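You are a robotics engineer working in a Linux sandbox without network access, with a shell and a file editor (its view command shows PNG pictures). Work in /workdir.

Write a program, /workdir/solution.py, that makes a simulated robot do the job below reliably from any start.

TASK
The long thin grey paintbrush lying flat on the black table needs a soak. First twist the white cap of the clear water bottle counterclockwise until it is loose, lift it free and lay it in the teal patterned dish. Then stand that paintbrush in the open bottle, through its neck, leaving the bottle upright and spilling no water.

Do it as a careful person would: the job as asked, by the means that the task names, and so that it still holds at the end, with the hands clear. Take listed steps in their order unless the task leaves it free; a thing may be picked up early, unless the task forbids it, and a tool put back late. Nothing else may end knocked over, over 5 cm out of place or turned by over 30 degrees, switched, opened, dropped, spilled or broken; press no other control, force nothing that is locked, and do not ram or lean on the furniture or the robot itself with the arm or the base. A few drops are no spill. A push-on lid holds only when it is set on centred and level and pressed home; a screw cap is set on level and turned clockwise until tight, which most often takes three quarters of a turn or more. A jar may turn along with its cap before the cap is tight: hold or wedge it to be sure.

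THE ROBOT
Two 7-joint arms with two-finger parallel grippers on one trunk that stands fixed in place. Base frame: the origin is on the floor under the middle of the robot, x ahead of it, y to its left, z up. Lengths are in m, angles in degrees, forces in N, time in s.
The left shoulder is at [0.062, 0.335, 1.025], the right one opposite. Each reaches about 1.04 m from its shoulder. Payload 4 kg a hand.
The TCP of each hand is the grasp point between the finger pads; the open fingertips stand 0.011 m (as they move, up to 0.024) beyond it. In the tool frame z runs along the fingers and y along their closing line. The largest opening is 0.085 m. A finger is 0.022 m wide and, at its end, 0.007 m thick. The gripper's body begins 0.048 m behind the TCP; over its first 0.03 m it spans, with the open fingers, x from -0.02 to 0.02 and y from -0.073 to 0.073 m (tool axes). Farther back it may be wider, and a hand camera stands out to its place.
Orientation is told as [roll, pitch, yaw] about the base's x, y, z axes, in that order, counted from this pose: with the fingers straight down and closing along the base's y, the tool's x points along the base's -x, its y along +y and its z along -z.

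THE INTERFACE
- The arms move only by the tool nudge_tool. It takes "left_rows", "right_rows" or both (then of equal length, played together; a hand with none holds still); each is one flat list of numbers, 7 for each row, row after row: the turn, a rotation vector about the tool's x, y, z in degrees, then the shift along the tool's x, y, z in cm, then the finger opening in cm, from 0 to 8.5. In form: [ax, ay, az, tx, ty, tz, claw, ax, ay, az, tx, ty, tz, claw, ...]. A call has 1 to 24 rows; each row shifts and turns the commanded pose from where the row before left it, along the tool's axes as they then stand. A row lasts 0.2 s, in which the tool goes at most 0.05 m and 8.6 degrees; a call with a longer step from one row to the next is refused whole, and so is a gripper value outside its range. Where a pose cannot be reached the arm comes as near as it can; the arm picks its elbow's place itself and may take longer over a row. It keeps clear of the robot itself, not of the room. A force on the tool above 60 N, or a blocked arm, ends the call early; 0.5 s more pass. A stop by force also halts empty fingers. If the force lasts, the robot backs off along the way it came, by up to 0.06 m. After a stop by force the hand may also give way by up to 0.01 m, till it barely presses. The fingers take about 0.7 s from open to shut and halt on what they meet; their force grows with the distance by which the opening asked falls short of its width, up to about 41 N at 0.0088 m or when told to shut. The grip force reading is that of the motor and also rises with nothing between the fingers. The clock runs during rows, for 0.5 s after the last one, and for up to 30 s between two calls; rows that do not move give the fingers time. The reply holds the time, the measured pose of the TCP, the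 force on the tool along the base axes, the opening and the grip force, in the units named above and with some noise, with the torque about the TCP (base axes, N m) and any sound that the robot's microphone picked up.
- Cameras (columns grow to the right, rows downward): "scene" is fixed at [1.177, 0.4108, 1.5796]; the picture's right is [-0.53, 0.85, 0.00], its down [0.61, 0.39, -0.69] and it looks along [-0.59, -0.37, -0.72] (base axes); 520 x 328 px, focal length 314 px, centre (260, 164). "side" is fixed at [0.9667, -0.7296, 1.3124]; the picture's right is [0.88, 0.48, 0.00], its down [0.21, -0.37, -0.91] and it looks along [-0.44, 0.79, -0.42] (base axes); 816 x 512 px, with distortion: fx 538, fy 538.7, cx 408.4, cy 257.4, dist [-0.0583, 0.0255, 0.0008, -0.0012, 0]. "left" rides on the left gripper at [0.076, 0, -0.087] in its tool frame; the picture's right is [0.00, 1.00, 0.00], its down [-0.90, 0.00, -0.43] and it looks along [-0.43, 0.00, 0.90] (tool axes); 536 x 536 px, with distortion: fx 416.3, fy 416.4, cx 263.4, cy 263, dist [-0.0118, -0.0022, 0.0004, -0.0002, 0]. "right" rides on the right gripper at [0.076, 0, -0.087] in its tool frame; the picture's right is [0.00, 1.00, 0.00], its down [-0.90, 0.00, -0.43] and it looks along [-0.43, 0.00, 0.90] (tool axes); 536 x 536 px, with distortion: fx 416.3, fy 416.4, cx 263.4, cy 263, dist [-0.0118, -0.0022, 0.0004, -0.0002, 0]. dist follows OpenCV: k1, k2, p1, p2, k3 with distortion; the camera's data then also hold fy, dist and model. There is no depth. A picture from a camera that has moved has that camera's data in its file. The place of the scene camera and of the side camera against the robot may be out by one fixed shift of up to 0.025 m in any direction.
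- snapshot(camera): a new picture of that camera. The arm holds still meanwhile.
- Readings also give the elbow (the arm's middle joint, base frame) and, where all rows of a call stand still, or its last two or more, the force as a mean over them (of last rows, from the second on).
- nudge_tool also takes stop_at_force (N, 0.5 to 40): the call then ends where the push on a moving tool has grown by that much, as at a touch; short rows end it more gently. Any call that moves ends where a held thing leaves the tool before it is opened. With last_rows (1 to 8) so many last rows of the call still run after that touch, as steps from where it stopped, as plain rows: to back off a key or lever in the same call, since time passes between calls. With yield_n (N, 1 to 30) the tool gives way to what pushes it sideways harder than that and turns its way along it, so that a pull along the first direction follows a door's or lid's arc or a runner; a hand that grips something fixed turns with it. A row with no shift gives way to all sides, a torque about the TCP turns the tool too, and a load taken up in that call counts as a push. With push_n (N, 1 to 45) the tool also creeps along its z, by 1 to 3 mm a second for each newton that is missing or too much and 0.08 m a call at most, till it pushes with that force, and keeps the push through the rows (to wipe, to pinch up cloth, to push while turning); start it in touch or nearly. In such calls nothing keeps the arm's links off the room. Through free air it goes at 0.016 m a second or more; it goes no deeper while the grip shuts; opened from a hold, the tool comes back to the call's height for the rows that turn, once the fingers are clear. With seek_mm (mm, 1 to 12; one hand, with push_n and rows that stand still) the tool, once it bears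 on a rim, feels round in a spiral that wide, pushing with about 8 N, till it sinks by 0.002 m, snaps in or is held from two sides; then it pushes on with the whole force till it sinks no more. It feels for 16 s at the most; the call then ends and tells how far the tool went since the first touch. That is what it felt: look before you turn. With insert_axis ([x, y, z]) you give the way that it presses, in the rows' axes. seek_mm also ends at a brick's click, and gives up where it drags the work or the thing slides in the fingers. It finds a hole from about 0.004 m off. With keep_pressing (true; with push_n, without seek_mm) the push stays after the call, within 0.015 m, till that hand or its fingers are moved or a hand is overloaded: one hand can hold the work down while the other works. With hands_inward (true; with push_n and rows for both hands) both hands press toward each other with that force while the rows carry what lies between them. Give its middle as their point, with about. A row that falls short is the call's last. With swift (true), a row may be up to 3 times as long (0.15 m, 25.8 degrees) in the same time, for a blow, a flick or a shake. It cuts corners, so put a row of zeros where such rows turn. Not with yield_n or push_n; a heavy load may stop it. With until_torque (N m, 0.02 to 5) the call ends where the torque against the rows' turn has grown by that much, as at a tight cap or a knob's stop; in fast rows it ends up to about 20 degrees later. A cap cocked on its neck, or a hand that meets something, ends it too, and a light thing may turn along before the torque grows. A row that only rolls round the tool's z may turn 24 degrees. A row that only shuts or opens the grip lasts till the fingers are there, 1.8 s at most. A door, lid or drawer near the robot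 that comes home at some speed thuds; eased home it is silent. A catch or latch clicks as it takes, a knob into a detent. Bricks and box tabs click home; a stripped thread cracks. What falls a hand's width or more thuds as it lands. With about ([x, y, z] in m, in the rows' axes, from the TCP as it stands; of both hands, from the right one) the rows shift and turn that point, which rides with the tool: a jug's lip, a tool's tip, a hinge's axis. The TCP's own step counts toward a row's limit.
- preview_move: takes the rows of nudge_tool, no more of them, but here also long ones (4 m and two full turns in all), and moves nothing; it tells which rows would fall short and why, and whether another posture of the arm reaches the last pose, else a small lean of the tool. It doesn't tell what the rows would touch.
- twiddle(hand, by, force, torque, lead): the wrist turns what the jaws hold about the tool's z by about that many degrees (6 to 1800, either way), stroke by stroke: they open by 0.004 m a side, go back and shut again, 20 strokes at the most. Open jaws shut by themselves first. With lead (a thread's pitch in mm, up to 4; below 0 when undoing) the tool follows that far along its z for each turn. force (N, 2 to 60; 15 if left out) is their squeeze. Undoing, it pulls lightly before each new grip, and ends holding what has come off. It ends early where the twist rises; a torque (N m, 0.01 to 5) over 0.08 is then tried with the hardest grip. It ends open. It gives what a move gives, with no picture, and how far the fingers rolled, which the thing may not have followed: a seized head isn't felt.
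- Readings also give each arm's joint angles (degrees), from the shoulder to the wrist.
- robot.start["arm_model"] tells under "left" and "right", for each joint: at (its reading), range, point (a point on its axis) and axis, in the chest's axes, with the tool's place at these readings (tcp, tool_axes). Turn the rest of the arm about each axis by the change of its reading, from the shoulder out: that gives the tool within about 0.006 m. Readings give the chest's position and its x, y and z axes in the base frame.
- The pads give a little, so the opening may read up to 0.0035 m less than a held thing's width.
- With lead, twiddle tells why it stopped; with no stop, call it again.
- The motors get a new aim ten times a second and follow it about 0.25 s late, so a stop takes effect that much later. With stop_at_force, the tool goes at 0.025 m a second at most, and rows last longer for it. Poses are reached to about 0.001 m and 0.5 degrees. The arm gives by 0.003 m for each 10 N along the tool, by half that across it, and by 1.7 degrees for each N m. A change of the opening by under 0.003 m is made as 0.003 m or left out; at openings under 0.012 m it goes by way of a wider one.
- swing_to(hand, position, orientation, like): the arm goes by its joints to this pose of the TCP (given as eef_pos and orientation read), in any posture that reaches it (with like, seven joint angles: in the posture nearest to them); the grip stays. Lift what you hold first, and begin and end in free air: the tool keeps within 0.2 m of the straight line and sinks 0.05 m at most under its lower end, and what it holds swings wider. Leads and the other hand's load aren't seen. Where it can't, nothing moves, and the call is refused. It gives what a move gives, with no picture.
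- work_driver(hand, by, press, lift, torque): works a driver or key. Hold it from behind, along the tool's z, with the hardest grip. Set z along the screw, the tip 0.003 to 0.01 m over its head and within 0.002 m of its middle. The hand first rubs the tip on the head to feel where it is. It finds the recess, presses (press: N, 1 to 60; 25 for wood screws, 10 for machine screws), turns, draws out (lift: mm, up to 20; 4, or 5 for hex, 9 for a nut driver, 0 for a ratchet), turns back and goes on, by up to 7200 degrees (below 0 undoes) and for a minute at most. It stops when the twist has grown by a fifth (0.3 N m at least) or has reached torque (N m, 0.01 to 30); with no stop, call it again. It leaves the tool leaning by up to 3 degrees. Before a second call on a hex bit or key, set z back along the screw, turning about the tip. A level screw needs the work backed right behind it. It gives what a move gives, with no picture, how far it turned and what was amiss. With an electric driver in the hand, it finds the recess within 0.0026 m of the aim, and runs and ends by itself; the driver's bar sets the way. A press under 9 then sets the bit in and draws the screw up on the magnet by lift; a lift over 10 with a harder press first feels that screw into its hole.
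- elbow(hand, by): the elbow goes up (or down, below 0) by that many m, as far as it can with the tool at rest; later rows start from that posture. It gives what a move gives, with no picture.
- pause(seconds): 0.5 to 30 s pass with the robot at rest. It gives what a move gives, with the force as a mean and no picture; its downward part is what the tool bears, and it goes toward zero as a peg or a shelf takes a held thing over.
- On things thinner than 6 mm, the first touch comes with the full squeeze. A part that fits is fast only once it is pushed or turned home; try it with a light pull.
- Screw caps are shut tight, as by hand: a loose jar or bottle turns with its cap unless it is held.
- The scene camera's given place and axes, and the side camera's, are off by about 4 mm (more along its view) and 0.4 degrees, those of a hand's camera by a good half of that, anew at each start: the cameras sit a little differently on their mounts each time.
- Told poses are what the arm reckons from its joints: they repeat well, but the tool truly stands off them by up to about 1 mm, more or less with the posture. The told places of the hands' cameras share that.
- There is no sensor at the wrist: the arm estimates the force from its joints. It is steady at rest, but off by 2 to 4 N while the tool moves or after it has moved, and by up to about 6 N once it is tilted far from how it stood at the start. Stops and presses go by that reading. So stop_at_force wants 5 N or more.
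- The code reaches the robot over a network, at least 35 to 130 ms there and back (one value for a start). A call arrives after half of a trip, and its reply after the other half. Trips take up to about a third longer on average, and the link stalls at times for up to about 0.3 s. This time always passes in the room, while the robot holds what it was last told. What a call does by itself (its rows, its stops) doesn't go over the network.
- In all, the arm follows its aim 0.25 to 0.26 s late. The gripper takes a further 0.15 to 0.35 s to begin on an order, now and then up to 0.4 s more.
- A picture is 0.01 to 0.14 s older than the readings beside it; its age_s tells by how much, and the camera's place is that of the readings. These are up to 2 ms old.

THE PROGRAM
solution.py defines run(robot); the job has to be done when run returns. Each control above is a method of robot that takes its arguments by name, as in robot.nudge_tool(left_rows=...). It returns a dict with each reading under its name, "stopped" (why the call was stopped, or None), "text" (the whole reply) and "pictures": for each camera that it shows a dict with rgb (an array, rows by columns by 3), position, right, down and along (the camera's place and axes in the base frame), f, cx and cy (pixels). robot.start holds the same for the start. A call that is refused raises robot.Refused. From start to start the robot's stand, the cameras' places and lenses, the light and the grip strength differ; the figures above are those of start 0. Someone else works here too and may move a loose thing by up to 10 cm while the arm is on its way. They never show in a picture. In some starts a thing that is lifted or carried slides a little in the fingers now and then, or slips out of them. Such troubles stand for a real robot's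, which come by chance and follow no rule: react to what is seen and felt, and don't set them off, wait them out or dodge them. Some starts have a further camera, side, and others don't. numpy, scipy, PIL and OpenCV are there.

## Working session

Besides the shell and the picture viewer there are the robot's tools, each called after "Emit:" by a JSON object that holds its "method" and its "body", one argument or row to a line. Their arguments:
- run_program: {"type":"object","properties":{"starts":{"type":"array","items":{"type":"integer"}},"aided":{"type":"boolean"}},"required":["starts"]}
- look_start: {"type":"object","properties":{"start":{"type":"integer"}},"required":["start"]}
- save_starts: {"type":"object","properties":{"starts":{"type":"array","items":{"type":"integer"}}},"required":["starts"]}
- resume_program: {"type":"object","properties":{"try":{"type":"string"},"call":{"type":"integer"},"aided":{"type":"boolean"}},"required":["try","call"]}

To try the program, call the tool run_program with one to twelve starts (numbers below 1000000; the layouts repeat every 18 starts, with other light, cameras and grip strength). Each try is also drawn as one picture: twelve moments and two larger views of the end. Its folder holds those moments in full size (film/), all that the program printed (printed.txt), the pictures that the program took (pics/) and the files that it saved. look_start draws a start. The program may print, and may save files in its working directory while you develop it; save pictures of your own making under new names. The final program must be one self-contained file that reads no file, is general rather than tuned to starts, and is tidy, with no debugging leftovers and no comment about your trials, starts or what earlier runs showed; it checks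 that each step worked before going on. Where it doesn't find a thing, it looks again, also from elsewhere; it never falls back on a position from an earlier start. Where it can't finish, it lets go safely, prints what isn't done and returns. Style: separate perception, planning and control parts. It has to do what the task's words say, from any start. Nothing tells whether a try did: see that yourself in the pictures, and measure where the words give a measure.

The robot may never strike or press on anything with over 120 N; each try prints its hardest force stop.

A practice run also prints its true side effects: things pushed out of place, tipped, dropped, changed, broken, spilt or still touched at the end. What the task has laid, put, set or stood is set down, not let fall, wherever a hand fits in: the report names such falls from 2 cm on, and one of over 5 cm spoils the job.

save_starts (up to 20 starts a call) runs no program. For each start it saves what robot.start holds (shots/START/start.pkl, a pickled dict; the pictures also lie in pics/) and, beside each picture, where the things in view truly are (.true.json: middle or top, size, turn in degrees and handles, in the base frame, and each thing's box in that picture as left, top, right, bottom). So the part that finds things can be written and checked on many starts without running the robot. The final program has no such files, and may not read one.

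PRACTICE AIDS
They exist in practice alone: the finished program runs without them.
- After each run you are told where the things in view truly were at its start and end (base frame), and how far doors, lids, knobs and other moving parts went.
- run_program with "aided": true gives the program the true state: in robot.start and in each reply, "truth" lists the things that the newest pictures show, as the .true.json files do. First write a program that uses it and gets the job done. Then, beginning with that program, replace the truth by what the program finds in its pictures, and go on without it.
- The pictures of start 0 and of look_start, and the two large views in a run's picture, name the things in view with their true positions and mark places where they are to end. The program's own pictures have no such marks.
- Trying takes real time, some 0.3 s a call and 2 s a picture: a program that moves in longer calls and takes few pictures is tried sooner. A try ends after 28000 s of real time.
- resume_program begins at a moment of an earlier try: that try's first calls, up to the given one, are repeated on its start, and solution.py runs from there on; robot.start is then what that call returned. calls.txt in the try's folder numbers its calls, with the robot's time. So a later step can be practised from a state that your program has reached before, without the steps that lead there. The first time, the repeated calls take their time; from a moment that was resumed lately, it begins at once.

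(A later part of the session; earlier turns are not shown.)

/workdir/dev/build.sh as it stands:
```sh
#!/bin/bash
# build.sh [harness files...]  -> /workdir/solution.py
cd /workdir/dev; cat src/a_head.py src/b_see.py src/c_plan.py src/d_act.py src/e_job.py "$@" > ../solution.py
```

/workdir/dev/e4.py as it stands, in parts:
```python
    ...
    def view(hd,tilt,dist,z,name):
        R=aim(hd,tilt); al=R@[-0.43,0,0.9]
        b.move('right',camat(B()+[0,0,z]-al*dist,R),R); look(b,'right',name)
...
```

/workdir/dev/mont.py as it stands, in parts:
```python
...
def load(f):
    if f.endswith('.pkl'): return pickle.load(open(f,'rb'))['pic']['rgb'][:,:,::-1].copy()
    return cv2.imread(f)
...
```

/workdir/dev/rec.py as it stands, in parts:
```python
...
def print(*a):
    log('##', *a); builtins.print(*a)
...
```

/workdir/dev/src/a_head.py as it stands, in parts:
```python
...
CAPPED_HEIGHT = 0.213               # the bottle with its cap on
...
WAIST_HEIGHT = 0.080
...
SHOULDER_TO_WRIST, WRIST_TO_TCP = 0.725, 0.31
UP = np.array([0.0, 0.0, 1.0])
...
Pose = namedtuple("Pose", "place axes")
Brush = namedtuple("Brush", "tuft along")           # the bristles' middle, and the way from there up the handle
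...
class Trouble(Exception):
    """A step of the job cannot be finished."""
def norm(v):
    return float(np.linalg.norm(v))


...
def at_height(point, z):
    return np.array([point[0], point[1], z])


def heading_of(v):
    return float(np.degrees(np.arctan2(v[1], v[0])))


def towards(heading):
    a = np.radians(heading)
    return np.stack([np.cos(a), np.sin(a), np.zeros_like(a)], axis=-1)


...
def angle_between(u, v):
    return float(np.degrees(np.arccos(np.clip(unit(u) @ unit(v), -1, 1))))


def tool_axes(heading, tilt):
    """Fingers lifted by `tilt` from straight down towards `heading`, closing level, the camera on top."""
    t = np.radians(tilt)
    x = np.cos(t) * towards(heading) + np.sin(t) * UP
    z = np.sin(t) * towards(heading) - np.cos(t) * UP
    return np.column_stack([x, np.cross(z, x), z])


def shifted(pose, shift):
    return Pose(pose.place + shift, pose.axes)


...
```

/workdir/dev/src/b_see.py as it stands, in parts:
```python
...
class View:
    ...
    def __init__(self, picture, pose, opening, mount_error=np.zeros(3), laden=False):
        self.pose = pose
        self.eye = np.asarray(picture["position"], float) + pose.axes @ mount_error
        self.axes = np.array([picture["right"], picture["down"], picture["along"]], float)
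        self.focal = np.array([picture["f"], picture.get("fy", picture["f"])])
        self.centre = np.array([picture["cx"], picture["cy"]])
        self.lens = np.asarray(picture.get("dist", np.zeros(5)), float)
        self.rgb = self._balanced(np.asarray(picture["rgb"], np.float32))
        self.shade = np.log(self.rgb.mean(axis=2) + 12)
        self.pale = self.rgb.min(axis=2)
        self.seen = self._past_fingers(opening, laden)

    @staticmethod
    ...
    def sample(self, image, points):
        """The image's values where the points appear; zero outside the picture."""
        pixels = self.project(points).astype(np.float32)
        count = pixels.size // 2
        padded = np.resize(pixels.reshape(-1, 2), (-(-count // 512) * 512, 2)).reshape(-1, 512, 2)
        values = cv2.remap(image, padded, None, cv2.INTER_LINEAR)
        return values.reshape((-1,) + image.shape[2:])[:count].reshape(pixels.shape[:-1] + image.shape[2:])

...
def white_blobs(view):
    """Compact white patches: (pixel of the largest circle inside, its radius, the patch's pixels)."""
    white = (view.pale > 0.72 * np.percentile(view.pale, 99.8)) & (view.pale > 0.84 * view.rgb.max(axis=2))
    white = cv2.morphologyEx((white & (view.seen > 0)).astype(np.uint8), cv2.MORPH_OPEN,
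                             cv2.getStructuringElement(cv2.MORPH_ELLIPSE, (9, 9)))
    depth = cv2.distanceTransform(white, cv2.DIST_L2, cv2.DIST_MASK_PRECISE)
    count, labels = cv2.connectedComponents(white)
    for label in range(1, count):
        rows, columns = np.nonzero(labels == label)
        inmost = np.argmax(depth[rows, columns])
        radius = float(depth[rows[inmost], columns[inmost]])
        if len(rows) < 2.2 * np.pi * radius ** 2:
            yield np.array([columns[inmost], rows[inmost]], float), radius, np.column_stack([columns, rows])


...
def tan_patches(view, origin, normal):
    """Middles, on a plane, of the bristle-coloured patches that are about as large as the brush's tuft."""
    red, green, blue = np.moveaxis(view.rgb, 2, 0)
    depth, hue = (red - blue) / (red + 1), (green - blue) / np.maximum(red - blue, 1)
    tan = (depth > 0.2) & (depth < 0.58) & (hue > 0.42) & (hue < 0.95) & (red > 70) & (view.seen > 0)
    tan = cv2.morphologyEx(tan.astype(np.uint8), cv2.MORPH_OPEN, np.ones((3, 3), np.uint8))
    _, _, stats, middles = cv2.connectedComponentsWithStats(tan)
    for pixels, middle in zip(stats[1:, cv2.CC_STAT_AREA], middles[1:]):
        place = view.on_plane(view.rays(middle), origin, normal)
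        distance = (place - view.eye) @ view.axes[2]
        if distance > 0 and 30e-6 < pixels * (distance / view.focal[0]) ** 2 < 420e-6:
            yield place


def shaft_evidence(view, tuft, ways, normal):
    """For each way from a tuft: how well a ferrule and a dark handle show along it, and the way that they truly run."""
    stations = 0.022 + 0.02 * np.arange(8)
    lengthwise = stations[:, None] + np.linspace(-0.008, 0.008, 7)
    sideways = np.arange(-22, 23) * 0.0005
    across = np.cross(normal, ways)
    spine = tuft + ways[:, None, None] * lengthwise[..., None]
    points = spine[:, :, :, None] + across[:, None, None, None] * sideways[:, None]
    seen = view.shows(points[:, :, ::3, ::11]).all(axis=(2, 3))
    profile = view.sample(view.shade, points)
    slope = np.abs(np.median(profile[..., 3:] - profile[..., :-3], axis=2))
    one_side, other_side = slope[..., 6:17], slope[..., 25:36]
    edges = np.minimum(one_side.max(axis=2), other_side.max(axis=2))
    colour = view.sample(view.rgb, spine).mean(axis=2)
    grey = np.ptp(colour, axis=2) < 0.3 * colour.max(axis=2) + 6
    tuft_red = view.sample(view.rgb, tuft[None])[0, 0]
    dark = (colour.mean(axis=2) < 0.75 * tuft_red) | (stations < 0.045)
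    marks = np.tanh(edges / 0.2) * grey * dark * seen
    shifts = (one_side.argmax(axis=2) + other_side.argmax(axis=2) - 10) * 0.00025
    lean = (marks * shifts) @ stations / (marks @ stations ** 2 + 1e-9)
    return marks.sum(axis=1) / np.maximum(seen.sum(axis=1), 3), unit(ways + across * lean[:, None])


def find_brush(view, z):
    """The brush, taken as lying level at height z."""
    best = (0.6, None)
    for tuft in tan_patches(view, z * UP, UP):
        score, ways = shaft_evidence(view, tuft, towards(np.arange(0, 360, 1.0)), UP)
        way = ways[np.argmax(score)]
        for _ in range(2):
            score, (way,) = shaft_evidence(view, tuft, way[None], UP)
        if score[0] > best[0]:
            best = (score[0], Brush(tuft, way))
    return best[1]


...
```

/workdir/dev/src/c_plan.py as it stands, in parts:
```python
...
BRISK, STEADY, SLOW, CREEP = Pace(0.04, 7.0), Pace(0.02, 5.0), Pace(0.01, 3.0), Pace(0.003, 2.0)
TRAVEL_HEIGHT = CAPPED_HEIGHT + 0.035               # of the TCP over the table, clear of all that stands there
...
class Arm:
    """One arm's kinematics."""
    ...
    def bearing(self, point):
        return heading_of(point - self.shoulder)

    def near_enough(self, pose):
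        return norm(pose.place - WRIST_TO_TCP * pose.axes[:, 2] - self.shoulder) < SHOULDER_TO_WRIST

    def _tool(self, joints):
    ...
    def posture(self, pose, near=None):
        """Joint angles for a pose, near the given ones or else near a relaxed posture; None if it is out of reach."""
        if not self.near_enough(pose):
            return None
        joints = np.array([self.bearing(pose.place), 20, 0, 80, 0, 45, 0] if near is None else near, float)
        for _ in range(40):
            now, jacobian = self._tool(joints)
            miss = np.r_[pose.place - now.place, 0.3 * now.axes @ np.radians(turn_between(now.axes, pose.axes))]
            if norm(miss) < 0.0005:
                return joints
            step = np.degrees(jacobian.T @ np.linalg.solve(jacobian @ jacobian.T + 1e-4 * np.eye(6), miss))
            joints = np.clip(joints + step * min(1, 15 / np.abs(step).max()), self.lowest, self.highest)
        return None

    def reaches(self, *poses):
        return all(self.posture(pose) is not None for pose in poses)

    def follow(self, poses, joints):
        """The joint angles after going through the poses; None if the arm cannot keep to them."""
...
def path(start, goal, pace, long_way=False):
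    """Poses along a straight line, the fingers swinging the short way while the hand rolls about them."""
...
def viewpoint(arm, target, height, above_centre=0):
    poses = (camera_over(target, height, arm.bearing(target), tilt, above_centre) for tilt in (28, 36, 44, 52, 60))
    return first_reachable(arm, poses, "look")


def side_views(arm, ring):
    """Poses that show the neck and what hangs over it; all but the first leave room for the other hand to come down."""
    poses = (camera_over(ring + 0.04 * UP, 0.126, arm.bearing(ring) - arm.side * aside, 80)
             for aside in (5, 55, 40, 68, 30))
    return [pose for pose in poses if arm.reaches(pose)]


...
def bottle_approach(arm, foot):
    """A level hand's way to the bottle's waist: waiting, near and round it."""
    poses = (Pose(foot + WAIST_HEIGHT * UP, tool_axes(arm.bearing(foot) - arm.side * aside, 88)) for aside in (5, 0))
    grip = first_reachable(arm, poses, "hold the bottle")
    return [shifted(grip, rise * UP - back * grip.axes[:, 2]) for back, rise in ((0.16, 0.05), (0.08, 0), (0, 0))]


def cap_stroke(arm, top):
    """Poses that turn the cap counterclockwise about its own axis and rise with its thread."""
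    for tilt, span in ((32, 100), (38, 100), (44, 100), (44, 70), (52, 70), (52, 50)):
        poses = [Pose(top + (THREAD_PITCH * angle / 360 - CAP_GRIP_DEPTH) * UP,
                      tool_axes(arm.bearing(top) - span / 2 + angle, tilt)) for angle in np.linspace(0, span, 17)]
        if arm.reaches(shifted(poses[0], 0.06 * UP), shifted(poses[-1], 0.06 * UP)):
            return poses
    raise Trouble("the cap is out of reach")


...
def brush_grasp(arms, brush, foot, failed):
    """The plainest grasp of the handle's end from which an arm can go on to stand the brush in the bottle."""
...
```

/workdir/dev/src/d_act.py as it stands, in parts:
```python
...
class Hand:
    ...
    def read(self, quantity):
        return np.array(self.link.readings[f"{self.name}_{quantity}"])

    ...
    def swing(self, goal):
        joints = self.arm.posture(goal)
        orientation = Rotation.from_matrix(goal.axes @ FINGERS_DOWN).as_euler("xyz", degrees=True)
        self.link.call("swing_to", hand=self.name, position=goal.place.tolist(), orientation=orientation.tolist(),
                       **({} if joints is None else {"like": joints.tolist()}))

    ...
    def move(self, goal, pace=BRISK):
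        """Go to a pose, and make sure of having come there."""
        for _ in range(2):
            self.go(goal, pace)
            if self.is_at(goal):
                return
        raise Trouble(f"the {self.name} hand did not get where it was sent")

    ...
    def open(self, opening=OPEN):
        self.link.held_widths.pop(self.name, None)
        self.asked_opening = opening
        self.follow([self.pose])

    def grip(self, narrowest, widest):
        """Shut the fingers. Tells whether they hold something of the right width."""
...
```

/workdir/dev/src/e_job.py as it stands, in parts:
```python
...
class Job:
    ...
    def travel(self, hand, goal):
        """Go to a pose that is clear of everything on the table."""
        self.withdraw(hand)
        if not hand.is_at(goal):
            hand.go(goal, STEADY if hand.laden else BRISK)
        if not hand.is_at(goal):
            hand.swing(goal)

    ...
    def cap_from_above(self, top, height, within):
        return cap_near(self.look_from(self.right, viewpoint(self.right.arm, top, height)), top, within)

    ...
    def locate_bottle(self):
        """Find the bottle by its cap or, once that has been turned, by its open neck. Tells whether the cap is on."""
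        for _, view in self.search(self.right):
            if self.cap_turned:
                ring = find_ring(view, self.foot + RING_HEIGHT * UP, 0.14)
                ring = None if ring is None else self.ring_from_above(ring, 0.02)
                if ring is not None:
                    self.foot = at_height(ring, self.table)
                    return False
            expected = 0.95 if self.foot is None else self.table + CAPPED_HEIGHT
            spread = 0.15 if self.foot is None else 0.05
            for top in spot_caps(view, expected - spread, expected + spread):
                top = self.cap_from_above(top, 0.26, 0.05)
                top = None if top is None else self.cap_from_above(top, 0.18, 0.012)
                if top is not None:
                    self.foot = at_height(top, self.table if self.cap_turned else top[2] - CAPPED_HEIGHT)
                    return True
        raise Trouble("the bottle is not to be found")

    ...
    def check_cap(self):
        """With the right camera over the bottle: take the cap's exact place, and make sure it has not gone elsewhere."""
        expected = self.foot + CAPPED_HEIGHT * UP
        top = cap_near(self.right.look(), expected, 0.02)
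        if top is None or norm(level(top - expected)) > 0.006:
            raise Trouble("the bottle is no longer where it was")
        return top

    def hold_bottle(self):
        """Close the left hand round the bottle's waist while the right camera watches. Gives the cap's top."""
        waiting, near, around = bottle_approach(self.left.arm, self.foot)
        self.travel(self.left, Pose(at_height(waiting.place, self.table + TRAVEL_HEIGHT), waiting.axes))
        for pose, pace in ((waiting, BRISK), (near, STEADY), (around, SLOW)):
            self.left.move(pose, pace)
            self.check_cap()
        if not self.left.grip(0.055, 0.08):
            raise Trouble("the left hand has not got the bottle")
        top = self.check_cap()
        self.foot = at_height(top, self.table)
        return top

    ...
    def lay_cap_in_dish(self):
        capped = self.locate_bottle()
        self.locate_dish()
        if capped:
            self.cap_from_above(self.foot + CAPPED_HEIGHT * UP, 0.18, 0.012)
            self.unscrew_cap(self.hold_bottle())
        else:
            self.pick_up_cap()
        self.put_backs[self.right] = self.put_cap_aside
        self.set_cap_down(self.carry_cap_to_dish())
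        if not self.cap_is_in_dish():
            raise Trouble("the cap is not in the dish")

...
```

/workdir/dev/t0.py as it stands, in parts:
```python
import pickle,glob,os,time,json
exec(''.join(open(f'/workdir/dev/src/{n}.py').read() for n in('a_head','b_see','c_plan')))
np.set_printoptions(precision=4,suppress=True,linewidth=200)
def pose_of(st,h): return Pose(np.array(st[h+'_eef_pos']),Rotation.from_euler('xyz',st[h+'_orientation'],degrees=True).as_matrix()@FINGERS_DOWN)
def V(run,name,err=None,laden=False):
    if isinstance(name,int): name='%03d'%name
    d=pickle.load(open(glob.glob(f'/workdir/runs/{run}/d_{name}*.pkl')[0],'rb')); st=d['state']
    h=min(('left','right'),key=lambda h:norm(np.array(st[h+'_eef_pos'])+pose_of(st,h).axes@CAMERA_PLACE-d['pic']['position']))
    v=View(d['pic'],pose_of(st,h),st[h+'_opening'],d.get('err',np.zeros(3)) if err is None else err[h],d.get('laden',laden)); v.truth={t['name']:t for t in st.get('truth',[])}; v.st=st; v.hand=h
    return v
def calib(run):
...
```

```bash
cd /workdir/dev; python3 - <<'E'
p='/workdir/dev/src/'
s=open(p+'b_see.py').read()
s=s.replace('''        self.pale = self.rgb.min(axis=2)
''','''        self.pale = self.rgb.min(axis=2)
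        self.white = np.percentile(self.pale, 99.8)
''').replace("0.72 * np.percentile(view.pale, 99.8)","0.72 * view.white")
s=s.replace('''    colour = view.sample(view.rgb, spine).mean(axis=2)
''','''    colour = view.sample(view.rgb, points[:, :, ::3, 16:29:3]).mean(axis=(2, 3))
''').replace('''    tuft_red = view.sample(view.rgb, tuft[None])[0, 0]
    dark = (colour.mean(axis=2) < 0.75 * tuft_red) | (stations < 0.045)
''','''    dark = (colour.mean(axis=2) < 0.58 * view.white) | (stations < 0.045)
''').replace("np.maximum(seen.sum(axis=1), 3)","np.maximum(seen.sum(axis=1), 4)").replace("(red > 70) & (view.seen > 0)","(red > 55) & (view.seen > 0)")
open(p+'b_see.py','w').write(s)
s=open(p+'e_job.py').read()
s=s.replace('''                top = self.cap_from_above(top, 0.26, 0.05)
''','''                top = self.cap_from_above(top, 0.26 + max(0, expected - top[2]), 0.05)
''')
s=s.replace('''        self.travel(self.left, Pose(at_height(waiting.place, self.table + TRAVEL_HEIGHT), waiting.axes))
''','''        self.left.swing(shifted(waiting, 0.2 * UP - 0.08 * waiting.axes[:, 2]))
''')
open(p+'e_job.py','w').write(s)
E
cat > t5.py <<'E'
from t0 import *
def best(v,z=0.7455):
    o=[]
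    for tuft in tan_patches(v, z * UP, UP):
        score, ways = shaft_evidence(v, tuft, towards(np.arange(0, 360, 1.0)), UP)
        way = ways[np.argmax(score)]
        for _ in range(2): score, (way,) = shaft_evidence(v, tuft, way[None], UP)
        o.append(round(float(score[0]),2))
    return sorted(o)[::-1][:2]
print([best(V('007_start0',n)) for n in range(20,34)])
for i in range(8): print([best(V(f'006_start{i}',n,calib(f'006_start{i}'))) for n in('01','19','02','18')])
st=pickle.load(open(f'../shots/0/start.pkl','rb')); A=Arm('left',st)
for foot in([0.77,-0.09,0.74],[0.72,-0.14,0.74],[0.85,-0.14,0.74],[0.7,0.0,0.74]):
    w,n,g=bottle_approach(A,np.array(foot)); p=shifted(w,0.2*UP-0.08*w.axes[:,2]); q=A.posture(p); print(p.place,q,A.follow(path(p,w,BRISK)+path(w,g,BRISK),q))
    q=A.posture(p,[A.bearing(p.place),20,0,110,0,-40,0]); print('   ',q,A.follow(path(p,w,BRISK)+path(w,g,BRISK),q))
E
time python3 t5.py; grep -h "^move left" ../runs/006_start0/log.txt | head -3 | cut -c1-200
```

```text
[[0.79, 0.42], [0.92, 0.58], [0.94, 0.43], [], [0.82, 0.35], [0.95, 0.26], [0.96, 0.32], [0.25, 0.14], [0.29, 0.28], [0.45, 0.28], [0.39, 0.34], [0.77, 0.42], [0.97, 0.3], [0.93, 0.35]]
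[[0.9, 0.61], [0.91, 0.63], [0.28, 0.23], [0.14, 0.14]]
[[0.9, 0.21], [0.94, 0.28], [0.3, 0.28], [0.28, 0.2]]
[[0.88, 0.24], [0.93], [0.29, 0.28], [0.31, 0.26]]
[[0.93, 0.57], [0.96, 0.28], [0.26], [0.15]]
[[0.88, 0.63], [0.89, 0.61], [0.46, 0.32], [0.36, 0.25]]
[[0.87, 0.21], [0.94, 0.32], [0.36, 0.28], [0.24, 0.18]]
[[0.86, 0.69], [0.92, 0.41], [0.3, 0.23], [0.32, 0.09]]
[[0.92, 0.52], [0.94, 0.31], [0.55, 0.32], [0.28, 0.2]]
[0.5759 0.0509 1.0784] None [  3.3518  87.0479 -43.1664  82.3938  23.6381 -57.788   34.5473]
    [ -0.2827  32.2394 -26.7257 135.7124  13.0562 -70.3771  10.2181] [ 15.3597  78.8639 -20.1356  82.9268  16.5093 -64.3581  13.7246]
[0.5385 0.0168 1.0784] None [  3.3669  91.3223 -51.6943  85.4906  25.7643 -56.7506  44.086 ]
    [ -0.0168  32.8569 -32.1056 138.1645  12.5227 -71.4872  13.5804] [ 17.5702  79.2395 -23.7685  86.0849  17.7251 -65.936   17.5728]
[0.6562 0.0013 1.0784] [-15.0743  51.707  -58.5891 118.1974   3.4819 -56.3363  40.3583] [  9.5268  92.51   -47.912   57.7806  27.4806 -40.9629  30.6839]
    [  4.287   37.8328 -25.8761 118.824   11.4881 -59.3872  10.2269] [ 19.3653  84.8523 -20.0089  58.5365  18.0436 -47.4121   8.5939]
[0.4982 0.1296 1.0784] None None
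    None None
move left [ 0.7605 -0.0736  0.941 ] [ 0.3989  0.5361 10.5   ] [1.2, 66.7, -26.6, 84.0, -128.3, 51.1, -7.2] [4.8, 1.1, 1.8] stopped in row 16 (left hand): the force on the tool changed by as much as wa
real	0m17.662s
user	0m16.029s
sys	0m2.286s
```

```bash
cd /workdir/dev; python3 - <<'E'
p='/workdir/dev/src/'
s=open(p+'b_see.py').read()
s=s.replace("best = (0.6, None)","best = (0.7, None)")
open(p+'b_see.py','w').write(s)
s=open(p+'c_plan.py').read()
s=s.replace('''    def near_enough(self, pose):
        return norm(pose.place - WRIST_TO_TCP * pose.axes[:, 2] - self.shoulder) < SHOULDER_TO_WRIST
''','''    def _to_wrist(self, pose):
        return pose.place - WRIST_TO_TCP * pose.axes[:, 2] - self.shoulder

    def near_enough(self, pose):
        return norm(self._to_wrist(pose)) < SHOULDER_TO_WRIST

    def _relaxed(self, pose):
        """Roughly the posture for a pose with the elbow up and no twist in the arm."""
        wrist = self._to_wrist(pose)
        elbow = 2 * np.degrees(np.arccos(norm(wrist) / SHOULDER_TO_WRIST))
        upper_arm = angle_between(wrist, UP) - 0.4 * elbow
        return np.array([heading_of(wrist), upper_arm, 0, elbow, 0,
                         angle_between(pose.axes[:, 2], UP) - upper_arm - elbow, 0])
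''').replace('''        joints = np.array([self.bearing(pose.place), 20, 0, 80, 0, 45, 0] if near is None else near, float)
''','''        joints = np.clip(self._relaxed(pose) if near is None else near, self.lowest, self.highest)
''')
s=s.replace('''    """A level hand's way to the bottle's waist: waiting, near and round it."""''','''    """A level hand's way to the bottle's waist: high up, waiting, near and round it."""''')
s=s.replace('''    return [shifted(grip, rise * UP - back * grip.axes[:, 2]) for back, rise in ((0.16, 0.05), (0.08, 0), (0, 0))]
''','''    waiting, near = shifted(grip, 0.05 * UP - 0.16 * grip.axes[:, 2]), shifted(grip, -0.08 * grip.axes[:, 2])
    return Pose(waiting.place + 0.19 * UP, tool_axes(heading_of(grip.axes[:, 2]), 68)), waiting, near, grip
''')
open(p+'c_plan.py','w').write(s)
s=open(p+'e_job.py').read()
a=s.index("        waiting, near, around = bottle"); b=s.index("        if not self.left.grip(0.055")
s=s[:a]+'''        high, waiting, near, around = bottle_approach(self.left.arm, self.foot)
        self.left.swing(high)
        self.left.move(waiting)
        self.travel(self.right, viewpoint(self.right.arm, self.foot + CAPPED_HEIGHT * UP, 0.18))
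        for pose, pace in ((near, STEADY), (around, SLOW)):
            self.check_cap()
            self.left.move(pose, pace)
        self.check_cap()
'''+s[b:]
s=s.replace('''            self.cap_from_above(self.foot + CAPPED_HEIGHT * UP, 0.18, 0.012)
''','')
open(p+'e_job.py','w').write(s)
E
cat > t5.py <<'E'
from t0 import *
st=pickle.load(open(f'../shots/0/start.pkl','rb')); A=Arm('left',st); B=Arm('right',st)
for foot in([0.77,-0.09,0.74],[0.72,-0.14,0.74],[0.85,-0.19,0.74],[0.87,-0.09,0.74],[0.7,0.0,0.74],[0.64,-0.14,0.74],[0.77,-0.24,0.74]):
    foot=np.array(foot); p,w,n,g=bottle_approach(A,foot); q=A.posture(p); print(foot,q.round(),A.follow(path(p,w,BRISK)+path(w,g,BRISK),q).round())
    s=cap_stroke(B,foot+CAPPED_HEIGHT*UP); print('    ',angle_between(s[0].axes[:,2],-UP),heading_of(s[-1].axes[:,2])-heading_of(s[0].axes[:,2]),len(side_views(B,foot+0.17*UP)),len(side_views(A,foot+0.17*UP)),brush_grasp((A,B),Brush(np.array([0.83,0.37,0.7455]),np.array([-1.,0,0])),foot,[]).heading)
E
time python3 t5.py; ./build.sh rec.py
```

```text
[ 0.77 -0.09  0.74] [  4.  26. -28. 113.   5. -24.   9.] [ 15.  79. -20.  83.  17. -64.  14.]
     32.0 100.0 5 4 -54.975655966899964
[ 0.72 -0.14  0.74] [  3.  26. -35. 115.  -0. -25.  16.] [ 16.  80. -26.  86.  18. -65.  19.]
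     32.0 100.0 5 4 -59.82493398461917
[ 0.85 -0.19  0.74] [ 14.  38. -23.  89.  -0. -13.  15.] [ 22.  88. -24.  49.  21. -41.   9.]
     44.0 100.0 4 3 -57.67328493140613
[ 0.87 -0.09  0.74] [  8.  35. -22.  96.   5. -16.   9.] [ 16.  84. -19.  61.  17. -49.   8.]
     44.0 70.0 4 3 -51.74392582239702Traceback (most recent call last):
  File "/workdir/dev/t5.py", line 4, in <module>
    foot=np.array(foot); p,w,n,g=bottle_approach(A,foot); q=A.posture(p); print(foot,q.round(),A.follow(path(p,w,BRISK)+path(w,g,BRISK),q).round())
                                                                                               ^^^^^^^^^^^^^^^^^^^^^^^^^^^^^^^^^^^^^^^^^^^^^^^^^
AttributeError: 'NoneType' object has no attribute 'round'

real	0m0.701s
user	0m0.840s
sys	0m0.047s
```

```bash
cd /workdir/dev; python3 - <<'E'
p='/workdir/dev/src/'
s=open(p+'c_plan.py').read()
a=s.index("    poses = (Pose(foot + WAIST_HEIGHT"); b=s.index("def cap_stroke")
s=s[:a]+'''    for aside in (5, 15, 25, 35):
        heading = arm.bearing(foot) - arm.side * aside
        grip = Pose(foot + WAIST_HEIGHT * UP, tool_axes(heading, 88))
        waiting, near = shifted(grip, 0.05 * UP - 0.16 * grip.axes[:, 2]), shifted(grip, -0.08 * grip.axes[:, 2])
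        high = Pose(waiting.place + 0.19 * UP, tool_axes(heading, 68))
        if arm.reaches(high, waiting, grip, *path(high, waiting, BRISK)):
            return high, waiting, near, grip
    raise Trouble("the bottle is out of reach")


'''+s[b:]
open(p+'c_plan.py','w').write(s)
E
python3 t5.py | tail -6; ./build.sh rec.py
```

```text
[0.7  0.   0.74] [-17.  19. -27. 125.  55. -34. -27.] [  2.  76. -19. 101.  34. -75.  14.]
     32.0 100.0 5 5 -51.70299274535748
[ 0.64 -0.14  0.74] [ -4.  22. -44. 126.   1. -29.  16.] [ 16.  79. -28.  99.  20. -75.  25.]
     31.99999999999999 100.0 4 5 -63.41334186424172
[ 0.77 -0.24  0.74] [ 15.  36. -29.  96.  -6. -16.  23.] [ 23.  86. -30.  61.  21. -47.  17.]
     32.0 100.0 5 3 -63.081670240024366
```

Emit:
{"method": "run_program", "body": {
  "starts": [1,2,3,4,5,6,7,8,9,10,11,12]
}}

```text
start 1: the program ran to its end; ended at 249 s after 146 calls; force stops 0; side effects: none; picture: runs/008_start1/film.png
truly, at the start (base frame, m): water bottle middle [0.77, -0.14, 0.832], turned -90.0 degrees; grey paintbrush middle [0.74, 0.32, 0.746], turned 0.0 degrees
truly, at the end (base frame, m): water bottle middle [0.771, -0.14, 0.832], turned -90.0 degrees; grey paintbrush middle [0.773, -0.144, 0.844], turned 122.0 degrees
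Trouble: the right hand cannot reach far enough to look.
Done: the cap lies in the dish and the brush stands in the bottle.

start 2: the program ran to its end; ended at 308 s after 182 calls; force stops 0; side effects: none; picture: runs/008_start2/film.png
truly, at the start (base frame, m): water bottle middle [0.72, -0.14, 0.832], turned -90.0 degrees; grey paintbrush middle [0.69, 0.32, 0.746], turned 0.0 degrees; bottle cap middle [0.72, -0.142, 0.934], turned -90.0 degrees
truly, at the end (base frame, m): water bottle middle [0.721, -0.14, 0.832], turned -90.0 degrees; grey paintbrush middle [0.722, -0.14, 0.844], turned 116.0 degrees; bottle cap middle [0.694, -0.366, 0.764], turned -127.0 degrees
truly, parts that move: phone cover turns from 0 (shut) to 175 (open) degrees: -0 at the start, -0 to -0 on the way, -0 at the end
Trouble: the right hand cannot reach far enough to look.
Trouble: what the left hand held has slipped out.
Done: the cap lies in the dish and the brush stands in the bottle.

start 3: the program ran to its end; ended at 413 s after 274 calls; force stops 0; side effects: none; picture: runs/008_start3/film.png
truly, at the start (base frame, m): water bottle middle [0.77, -0.09, 0.832], turned -90.0 degrees; grey paintbrush middle [0.74, 0.37, 0.746], turned 0.0 degrees
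truly, at the end (base frame, m): water bottle middle [0.77, -0.092, 0.832], turned -90.0 degrees; grey paintbrush middle [0.74, 0.37, 0.746], turned 0.0 degrees
Trouble: the bottle is no longer where it was.
Trouble: the bottle is no longer where it was.
Trouble: the bottle is no longer where it was.
Trouble: the bottle is not to be found.
Trouble: the bottle is not to be found.
Trouble: the bottle is not to be found.
Trouble: the bottle is not to be found.
Trouble: the bottle is not to be found.
Trouble: the bottle is not to be found.
Trouble: the bottle is not to be found.
Not done: stand the brush in the bottle.

start 4: the program ran to its end; ended at 645 s after 343 calls; force stops 0; side effects: brush long on the floor; brush long was dropped, not set down; picture: runs/008_start4/film.png
truly, at the start (base frame, m): water bottle middle [0.77, -0.14, 0.832], turned -90.0 degrees; grey paintbrush middle [0.74, 0.32, 0.746], turned 0.0 degrees; bottle cap middle [0.77, -0.142, 0.934], turned -90.0 degrees
truly, at the end (base frame, m): water bottle middle [0.77, -0.14, 0.832], turned -90.0 degrees; grey paintbrush middle [0.44, 0.388, 0.006], turned -177.0 degrees
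Trouble: what the left hand held has slipped out.
Trouble: the brush is not to be found.
Trouble: the brush is not to be found.
Trouble: the brush is not to be found.
Trouble: the brush is not to be found.
Trouble: the brush is not to be found.
Trouble: the brush is not to be found.
Not done: stand the brush in the bottle.

start 5: the program ran to its end; ended at 232 s after 125 calls; force stops 0; side effects: none; picture: runs/008_start5/film.png
truly, at the start (base frame, m): water bottle middle [0.72, -0.14, 0.832], turned -90.0 degrees; grey paintbrush middle [0.69, 0.32, 0.746], turned 0.0 degrees; bottle cap middle [0.72, -0.142, 0.934], turned -90.0 degrees
truly, at the end (base frame, m): water bottle middle [0.72, -0.141, 0.832], turned -92.0 degrees; grey paintbrush middle [0.717, -0.141, 0.844], turned -65.0 degrees; bottle cap middle [0.704, -0.364, 0.764], turned -111.0 degrees
Done: the cap lies in the dish and the brush stands in the bottle.

start 6: the program ran to its end; ended at 239 s after 127 calls; force stops 0; side effects: none; picture: runs/008_start6/film.png
truly, at the start (base frame, m): water bottle middle [0.77, -0.09, 0.832], turned -90.0 degrees; grey paintbrush middle [0.74, 0.37, 0.746], turned 0.0 degrees
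truly, at the end (base frame, m): water bottle middle [0.771, -0.09, 0.832], turned -89.0 degrees; grey paintbrush middle [0.774, -0.093, 0.844], turned 125.0 degrees
Done: the cap lies in the dish and the brush stands in the bottle.

start 7: the program ran to its end; ended at 510 s after 297 calls; force stops 0; side effects: none; picture: runs/008_start7/film.png
truly, at the start (base frame, m): water bottle middle [0.77, -0.14, 0.832], turned -90.0 degrees; grey paintbrush middle [0.74, 0.32, 0.746], turned 0.0 degrees
truly, at the end (base frame, m): water bottle middle [0.771, -0.141, 0.832], turned -90.0 degrees; grey paintbrush middle [0.771, -0.141, 0.844], turned 119.0 degrees
Trouble: the brush does not go in.
Trouble: the brush does not go in.
Done: the cap lies in the dish and the brush stands in the bottle.

start 8: the program ran to its end; ended at 223 s after 127 calls; force stops 0; side effects: none; picture: runs/008_start8/film.png
truly, at the start (base frame, m): water bottle middle [0.72, -0.14, 0.832], turned -90.0 degrees; grey paintbrush middle [0.69, 0.32, 0.746], turned 0.0 degrees; bottle cap middle [0.72, -0.142, 0.934], turned -90.0 degrees
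truly, at the end (base frame, m): water bottle middle [0.721, -0.14, 0.832], turned -91.0 degrees; grey paintbrush middle [0.723, -0.141, 0.844], turned 110.0 degrees; bottle cap middle [0.698, -0.363, 0.764], turned -121.0 degrees
Done: the cap lies in the dish and the brush stands in the bottle.

start 9: the program ran to its end; ended at 249 s after 142 calls; force stops 0; side effects: none; picture: runs/008_start9/film.png
truly, at the start (base frame, m): water bottle middle [0.77, -0.09, 0.832], turned -90.0 degrees; grey paintbrush middle [0.74, 0.37, 0.746], turned 0.0 degrees
truly, at the end (base frame, m): water bottle middle [0.771, -0.09, 0.832], turned -89.0 degrees; grey paintbrush middle [0.773, -0.092, 0.844], turned 124.0 degrees
Trouble: what the left hand held has slipped out.
Done: the cap lies in the dish and the brush stands in the bottle.

start 10: the program ran to its end; ended at 293 s after 174 calls; force stops 0; side effects: none; picture: runs/008_start10/film.png
truly, at the start (base frame, m): water bottle middle [0.77, -0.14, 0.832], turned -90.0 degrees; grey paintbrush middle [0.74, 0.32, 0.746], turned 0.0 degrees; bottle cap middle [0.77, -0.142, 0.934], turned -90.0 degrees
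truly, at the end (base frame, m): water bottle middle [0.771, -0.14, 0.832], turned -90.0 degrees; grey paintbrush middle [0.769, -0.138, 0.844], turned -58.0 degrees
Trouble: what the left hand held has slipped out.
Done: the cap lies in the dish and the brush stands in the bottle.

start 11: the program ran to its end; ended at 244 s after 133 calls; force stops 0; side effects: none; picture: runs/008_start11/film.png
truly, at the start (base frame, m): water bottle middle [0.72, -0.14, 0.832], turned -90.0 degrees; grey paintbrush middle [0.69, 0.32, 0.746], turned 0.0 degrees
truly, at the end (base frame, m): water bottle middle [0.72, -0.141, 0.832], turned -91.0 degrees; grey paintbrush middle [0.719, -0.144, 0.844], turned 133.0 degrees; bottle cap middle [0.705, -0.364, 0.764], turned -112.0 degrees
Trouble: the bottle is no longer where it was.
Done: the cap lies in the dish and the brush stands in the bottle.

start 12: the program ran to its end; ended at 320 s after 186 calls; force stops 0; side effects: none; picture: runs/008_start12/film.png
truly, at the start (base frame, m): water bottle middle [0.77, -0.09, 0.832], turned -90.0 degrees; grey paintbrush middle [0.74, 0.37, 0.746], turned 0.0 degrees
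truly, at the end (base frame, m): water bottle middle [0.77, -0.092, 0.832], turned -90.0 degrees; grey paintbrush middle [0.771, -0.095, 0.844], turned 79.0 degrees
Trouble: what the left hand held has slipped out.
Trouble: what the left hand held has slipped out.
Done: the cap lies in the dish and the brush stands in the bottle.
```

```bash
cd /workdir; for s in 2 4 9 10 12; do echo == $s; grep -v "^   " runs/008_start$s/log.txt | grep -B5 "slipped" | sed -e 's/ T \[[^]]*\]//' -e 's/ q \[[^]]*\] Lz [0-9.]*//' -e 's/pick_up_brush>//' -e 's/insert_brush>aim_brush>//' | cut -c1-150; grep brush_in_space runs/008_start$s/log.txt; done
```

```text
== 2
109 182 grip_brush nudge l 7 [0.6017, 0.3219, 0.7638] 0.0241 F [3.3, -0.9, 3.5] stopped in row 7 (left hand): the force on the tool changed by as much
110 183 grip_brush nudge l 1 [0.6017, 0.322, 0.7648] 0.0241 F [2.1, -0.4, 1.1] 
111 184 grip_brush nudge l 1 [0.6018, 0.3219, 0.7649] 0.0087 F [2.1, -0.5, 1.2] 
112 185 grip_brush nudge l 4 [0.6014, 0.3211, 0.7946] 0.0087 F [1.9, -1.4, 0.7] 
113 187 grip_brush>withdraw nudge l 10 [0.6014, 0.3212, 0.8671] 0.0 F [1.4, -2.1, 1.9] stopped in row 4 (left hand): the held thing left the tool; the
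## Trouble: what the left hand held has slipped out.
       brush_in_space ([0.7797 0.3213 0.7486] [-1.      0.0014  0.0041])
       brush_in_space ([0.7712 0.3207 0.7487] [-0.9996  0.0245  0.0148])
== 4
112 204 grip_brush nudge l 8 [0.6913, 0.365, 0.764] 0.0236 F [1.2, -0.7, 2.2] stopped in row 8 (left hand): the force on the tool changed by as much a
113 205 grip_brush nudge l 1 [0.6914, 0.3648, 0.7648] 0.0236 F [1.4, -0.5, 1.2] 
114 206 grip_brush nudge l 1 [0.6914, 0.3648, 0.7649] 0.0084 F [1.5, -0.5, 1.1] 
115 208 grip_brush nudge l 4 [0.6917, 0.3647, 0.795] 0.0084 F [-0.5, 1.3, 1.4] 
116 210 grip_brush>withdraw nudge l 10 [0.6913, 0.365, 0.964] 0.0 F [-0.8, 1.3, 0.1] stopped in row 9 (left hand): the held thing left the tool; the c
## Trouble: what the left hand held has slipped out.
       brush_in_space ([0.8292 0.3216 0.7493] [-1.      0.0005 -0.0009])
       brush_in_space ([0.872  0.3728 0.7498] [-0.9979 -0.0377 -0.0534])
== 9
89 152 grip_brush nudge l 2 [0.6507, 0.3713, 0.7774] 0.0243 F [1.0, -1.5, -1.6] 
90 154 grip_brush nudge l 8 [0.6509, 0.3705, 0.7643] 0.0243 F [0.3, -1.0, -0.1] stopped in row 7 (left hand): the force on the tool changed by as much
91 155 grip_brush nudge l 1 [0.6516, 0.3712, 0.7651] 0.0243 F [0.3, -1.4, -1.1] 
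92 156 grip_brush nudge l 1 [0.6516, 0.3712, 0.7653] 0.0089 F [0.8, -0.8, -0.3] 
93 158 grip_brush nudge l 4 [0.651, 0.3711, 0.7953] 0.0 F [0.8, -0.7, -0.7] stopped in row 4 (left hand): the held thing left the tool; the commanded 
## Trouble: what the left hand held has slipped out.
       brush_in_space ([0.83   0.3712 0.7499] [-0.9998 -0.0025 -0.0199])
       brush_in_space ([0.8267 0.3713 0.7492] [-0.9999  0.0063 -0.0093])
== 10
101 168 grip_brush nudge l 3 [0.6875, 0.3561, 0.7762] 0.0235 F [2.0, -0.3, -0.4] 
102 170 grip_brush nudge l 7 [0.6875, 0.355, 0.7639] 0.0235 F [-0.2, -0.9, 0.4] stopped in row 7 (left hand): the force on the tool changed by as much
103 170 grip_brush nudge l 1 [0.6874, 0.3548, 0.7649] 0.0235 F [0.1, -1.1, -0.4] 
104 172 grip_brush nudge l 1 [0.6875, 0.3548, 0.7649] 0.0088 F [0.1, -1.1, -0.4] 
105 173 grip_brush nudge l 4 [0.6878, 0.3553, 0.7951] 0.0 F [0.5, 0.0, -1.6] stopped in row 4 (left hand): the held thing left the tool; the commanded
## Trouble: what the left hand held has slipped out.
       brush_in_space ([0.8306 0.3191 0.7463] [-1.      0.0032 -0.0076])
       brush_in_space ([0.8708 0.3694 0.7438] [-0.997  -0.0777 -0.0072])
       brush_in_space ([0.8677 0.3698 0.7494] [-0.9976 -0.0682 -0.0078])
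== 12
107 182 grip_brush nudge l 3 [0.6415, 0.4059, 0.7778] 0.0237 F [1.5, 0.8, 1.4] 
108 184 grip_brush nudge l 8 [0.642, 0.4063, 0.7641] 0.0237 F [-0.8, 0.9, 2.8] stopped in row 8 (left hand): the force on the tool changed by as much 
109 185 grip_brush nudge l 1 [0.6424, 0.4061, 0.7649] 0.0237 F [-0.3, 1.4, 1.2] 
110 186 grip_brush nudge l 1 [0.6424, 0.4062, 0.765] 0.0087 F [-0.1, 1.3, 1.4] 
111 188 grip_brush nudge l 4 [0.6428, 0.4056, 0.7951] 0.0 F [-0.3, -1.0, -1.7] stopped in row 4 (left hand): the held thing left the tool; the command
## Trouble: what the left hand held has slipped out.
--
133 221 grip_brush nudge l 7 [0.6377, 0.4077, 0.7636] 0.0243 F [-1.0, -1.0, 2.3] stopped in row 7 (left hand): the force on the tool changed by as muc
134 222 grip_brush nudge l 1 [0.638, 0.4077, 0.7647] 0.0243 F [0.0, -0.2, 0.8] 
135 224 grip_brush nudge l 1 [0.6379, 0.4077, 0.7648] 0.0087 F [-0.2, 0.0, 0.8] 
136 225 grip_brush nudge l 4 [0.6381, 0.4075, 0.795] 0.0087 F [0.7, 0.5, -2.0] 
137 226 grip_brush>withdraw nudge l 10 [0.6385, 0.4073, 0.8576] 0.0 F [0.4, -0.2, -0.4] stopped in row 4 (left hand): the held thing left the tool; th
## Trouble: what the left hand held has slipped out.
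       brush_in_space ([0.8315 0.3727 0.7476] [-0.9999  0.0022 -0.0105])
       brush_in_space ([0.8217 0.4247 0.747 ] [-0.9945 -0.1045 -0.002 ])
       brush_in_space ([0.8181 0.4249 0.7502] [-0.9954 -0.0962 -0.0011])
       brush_in_space ([0.8137 0.4186 0.749 ] [-0.9946 -0.1041 -0.0043])
```

```bash
cd /workdir; for r in 005_start{0,1,2,3,4,5} 006_start{0,1,2,3,4,5,6,7}; do echo -n "$r: "; grep -h "held" runs/$r/log.txt | grep -v "left the" | sed -e 's/   held //' | tr -s ' ' | tr '\n' '|' | cut -c1-330; echo; done; python3 - <<'E'
import json
t=json.load(open('/workdir/start0/pics/000_side.true.json')) if __import__('os').path.exists('/workdir/start0/pics/000_side.true.json') else json.load(open(__import__('glob').glob('/workdir/shots/0/pics/*side.true.json')[0]))
t=t if isinstance(t,list) else list(t.values())[0]
print([x for x in t if 'brush' in str(x)][:1])
E
```

```text
005_start0: 
005_start1: 
005_start2: 
005_start3: 
005_start4: 
005_start5: 
006_start0: 0.0335 [-0.0023 0.0002 0.0005] 3|0.0335 [-0.0025 0.0003 0.0003] 3|0.0335 [-0.0024 0. 0.0005] 3|0.0088 [ 0.0875 -0.0003 0.0198] 1|0.0088 [0.0871 0.0002 0.0205] 0|0.0088 [0.0887 0.0003 0.0198] 90|0.0088 [0.0881 0.0005 0.0196] 90|0.0088 [0.0883 0.0005 0.0206] 90|0.0088 [0.0894 0.001 0.0203] 90|

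006_start1: 0.0351 [-0.0015 0. -0.0063] 1|0.0351 [-0.0021 -0.0004 -0.0056] 0|0.0351 [-0.0018 0.0004 -0.0066] 1|0.0088 [ 0.087 -0.0016 0.0191] 1|0.0088 [ 0.0879 -0.0017 0.0189] 1|0.0088 [ 0.089 -0.0002 0.0172] 89|0.0088 [0.0895 0.0009 0.0177] 89|0.0088 [0.0895 0. 0.0174] 89|0.0088 [0.0897 0.0002 0.0177] 89|

006_start2: 0.0336 [-0.0007 -0.0007 -0.0073] 6|0.0336 [-0.0007 -0.0004 -0.0078] 6|0.0336 [-0.0013 0.0002 -0.0076] 6|0.0087 [ 0.0879 -0.0001 0.0185] 1|0.0087 [0.0902 0.0004 0.019 ] 1|0.0087 [ 0.091 -0.0002 0.0198] 90|0.0087 [0.0912 0.0006 0.0203] 90|0.0087 [ 0.091 -0.0005 0.0201] 90|0.0087 [ 0.0927 -0.0003 0.0206] 90|

006_start3: 0.0348 [ 0.0003 0.0021 -0.0066] 0|0.0348 [ 0.0001 0.0024 -0.0061] 1|0.0348 [-0.0007 0.0031 -0.0064] 1|0.0087 [ 0.0881 -0.0004 0.0192] 1|0.0087 [ 0.0884 -0.0004 0.0192] 1|0.0087 [0.0898 0.0002 0.0183] 89|0.0087 [0.0897 0.0004 0.0194] 89|0.0087 [0.0894 0.0001 0.0186] 89|0.0087 [ 0.09 -0.0001 0.0184] 89|

006_start4: 0.034 [-0.001 0.0007 -0.0134] 7|0.034 [-0.0019 0.0002 -0.0144] 7|0.034 [-0.0016 0.0005 -0.0138] 7|0.0089 [0.0882 0.0002 0.0178] 1|0.0089 [ 0.0887 -0.0002 0.0176] 2|0.0089 [ 0.0883 -0.0014 0.019 ] 89|0.0089 [ 0.0882 -0.0005 0.0179] 88|0.0089 [ 0.088 -0.0001 0.0177] 88|0.0089 [ 0.0897 -0.0001 0.0177] 88|

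006_start5: 0.0348 [-0.0009 0.0004 -0.0077] 1|0.0348 [-0.0011 -0.0001 -0.0081] 1|0.0348 [-0.0013 0.0004 -0.008 ] 1|0.0088 [ 0.0874 -0.0003 0.0183] 1|0.0088 [ 0.0877 -0.0001 0.0184] 2|0.0088 [0.0873 0.0004 0.018 ] 89|0.0088 [ 0.0874 -0.0001 0.0181] 89|0.0088 [0.0871 0.0001 0.0182] 89|0.0088 [ 0.0879 -0.0003 0.0174] 89|

006_start6: 0.0347 [-0.001 0.0005 -0.0079] 1|0.0347 [-0.0005 0.0004 -0.0084] 1|0.0347 [-0.0005 0.0006 -0.0078] 1|0.0087 [0.0877 0.0002 0.0187] 1|0.0087 [0.0888 0.0003 0.0191] 1|0.0087 [ 0.0916 -0.0003 0.02 ] 90|0.0087 [0.0909 0.0001 0.0196] 90|0.0087 [ 0.0911 -0.0005 0.0195] 90|0.0085 [0.0935 0.0003 0.0192] 90|

006_start7: 0.0339 [-0.0007 0. -0.0068] 4|0.0339 [ 0.0002 0.0003 -0.0064] 4|0.0339 [ 0.0002 0.0005 -0.007 ] 4|0.0087 [0.0875 0.0002 0.0193] 1|0.0087 [0.0876 0.0003 0.0193] 1|0.0087 [ 0.0877 -0. 0.0186] 89|0.0087 [ 0.0883 -0.0007 0.0189] 89|0.0087 [ 0.0879 -0.0009 0.0192] 89|0.0087 [ 0.0882 -0.0005 0.0184] 89|
grep: runs/005_start0/log.txt: No such file or directory
grep: runs/005_start1/log.txt: No such file or directory
grep: runs/005_start2/log.txt: No such file or directory
grep: runs/005_start3/log.txt: No such file or directory
grep: runs/005_start4/log.txt: No such file or directory
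grep: runs/005_start5/log.txt: No such file or directory
Traceback (most recent call last):
  File "<stdin>", line 4, in <module>
TypeError: 'float' object is not iterable
```

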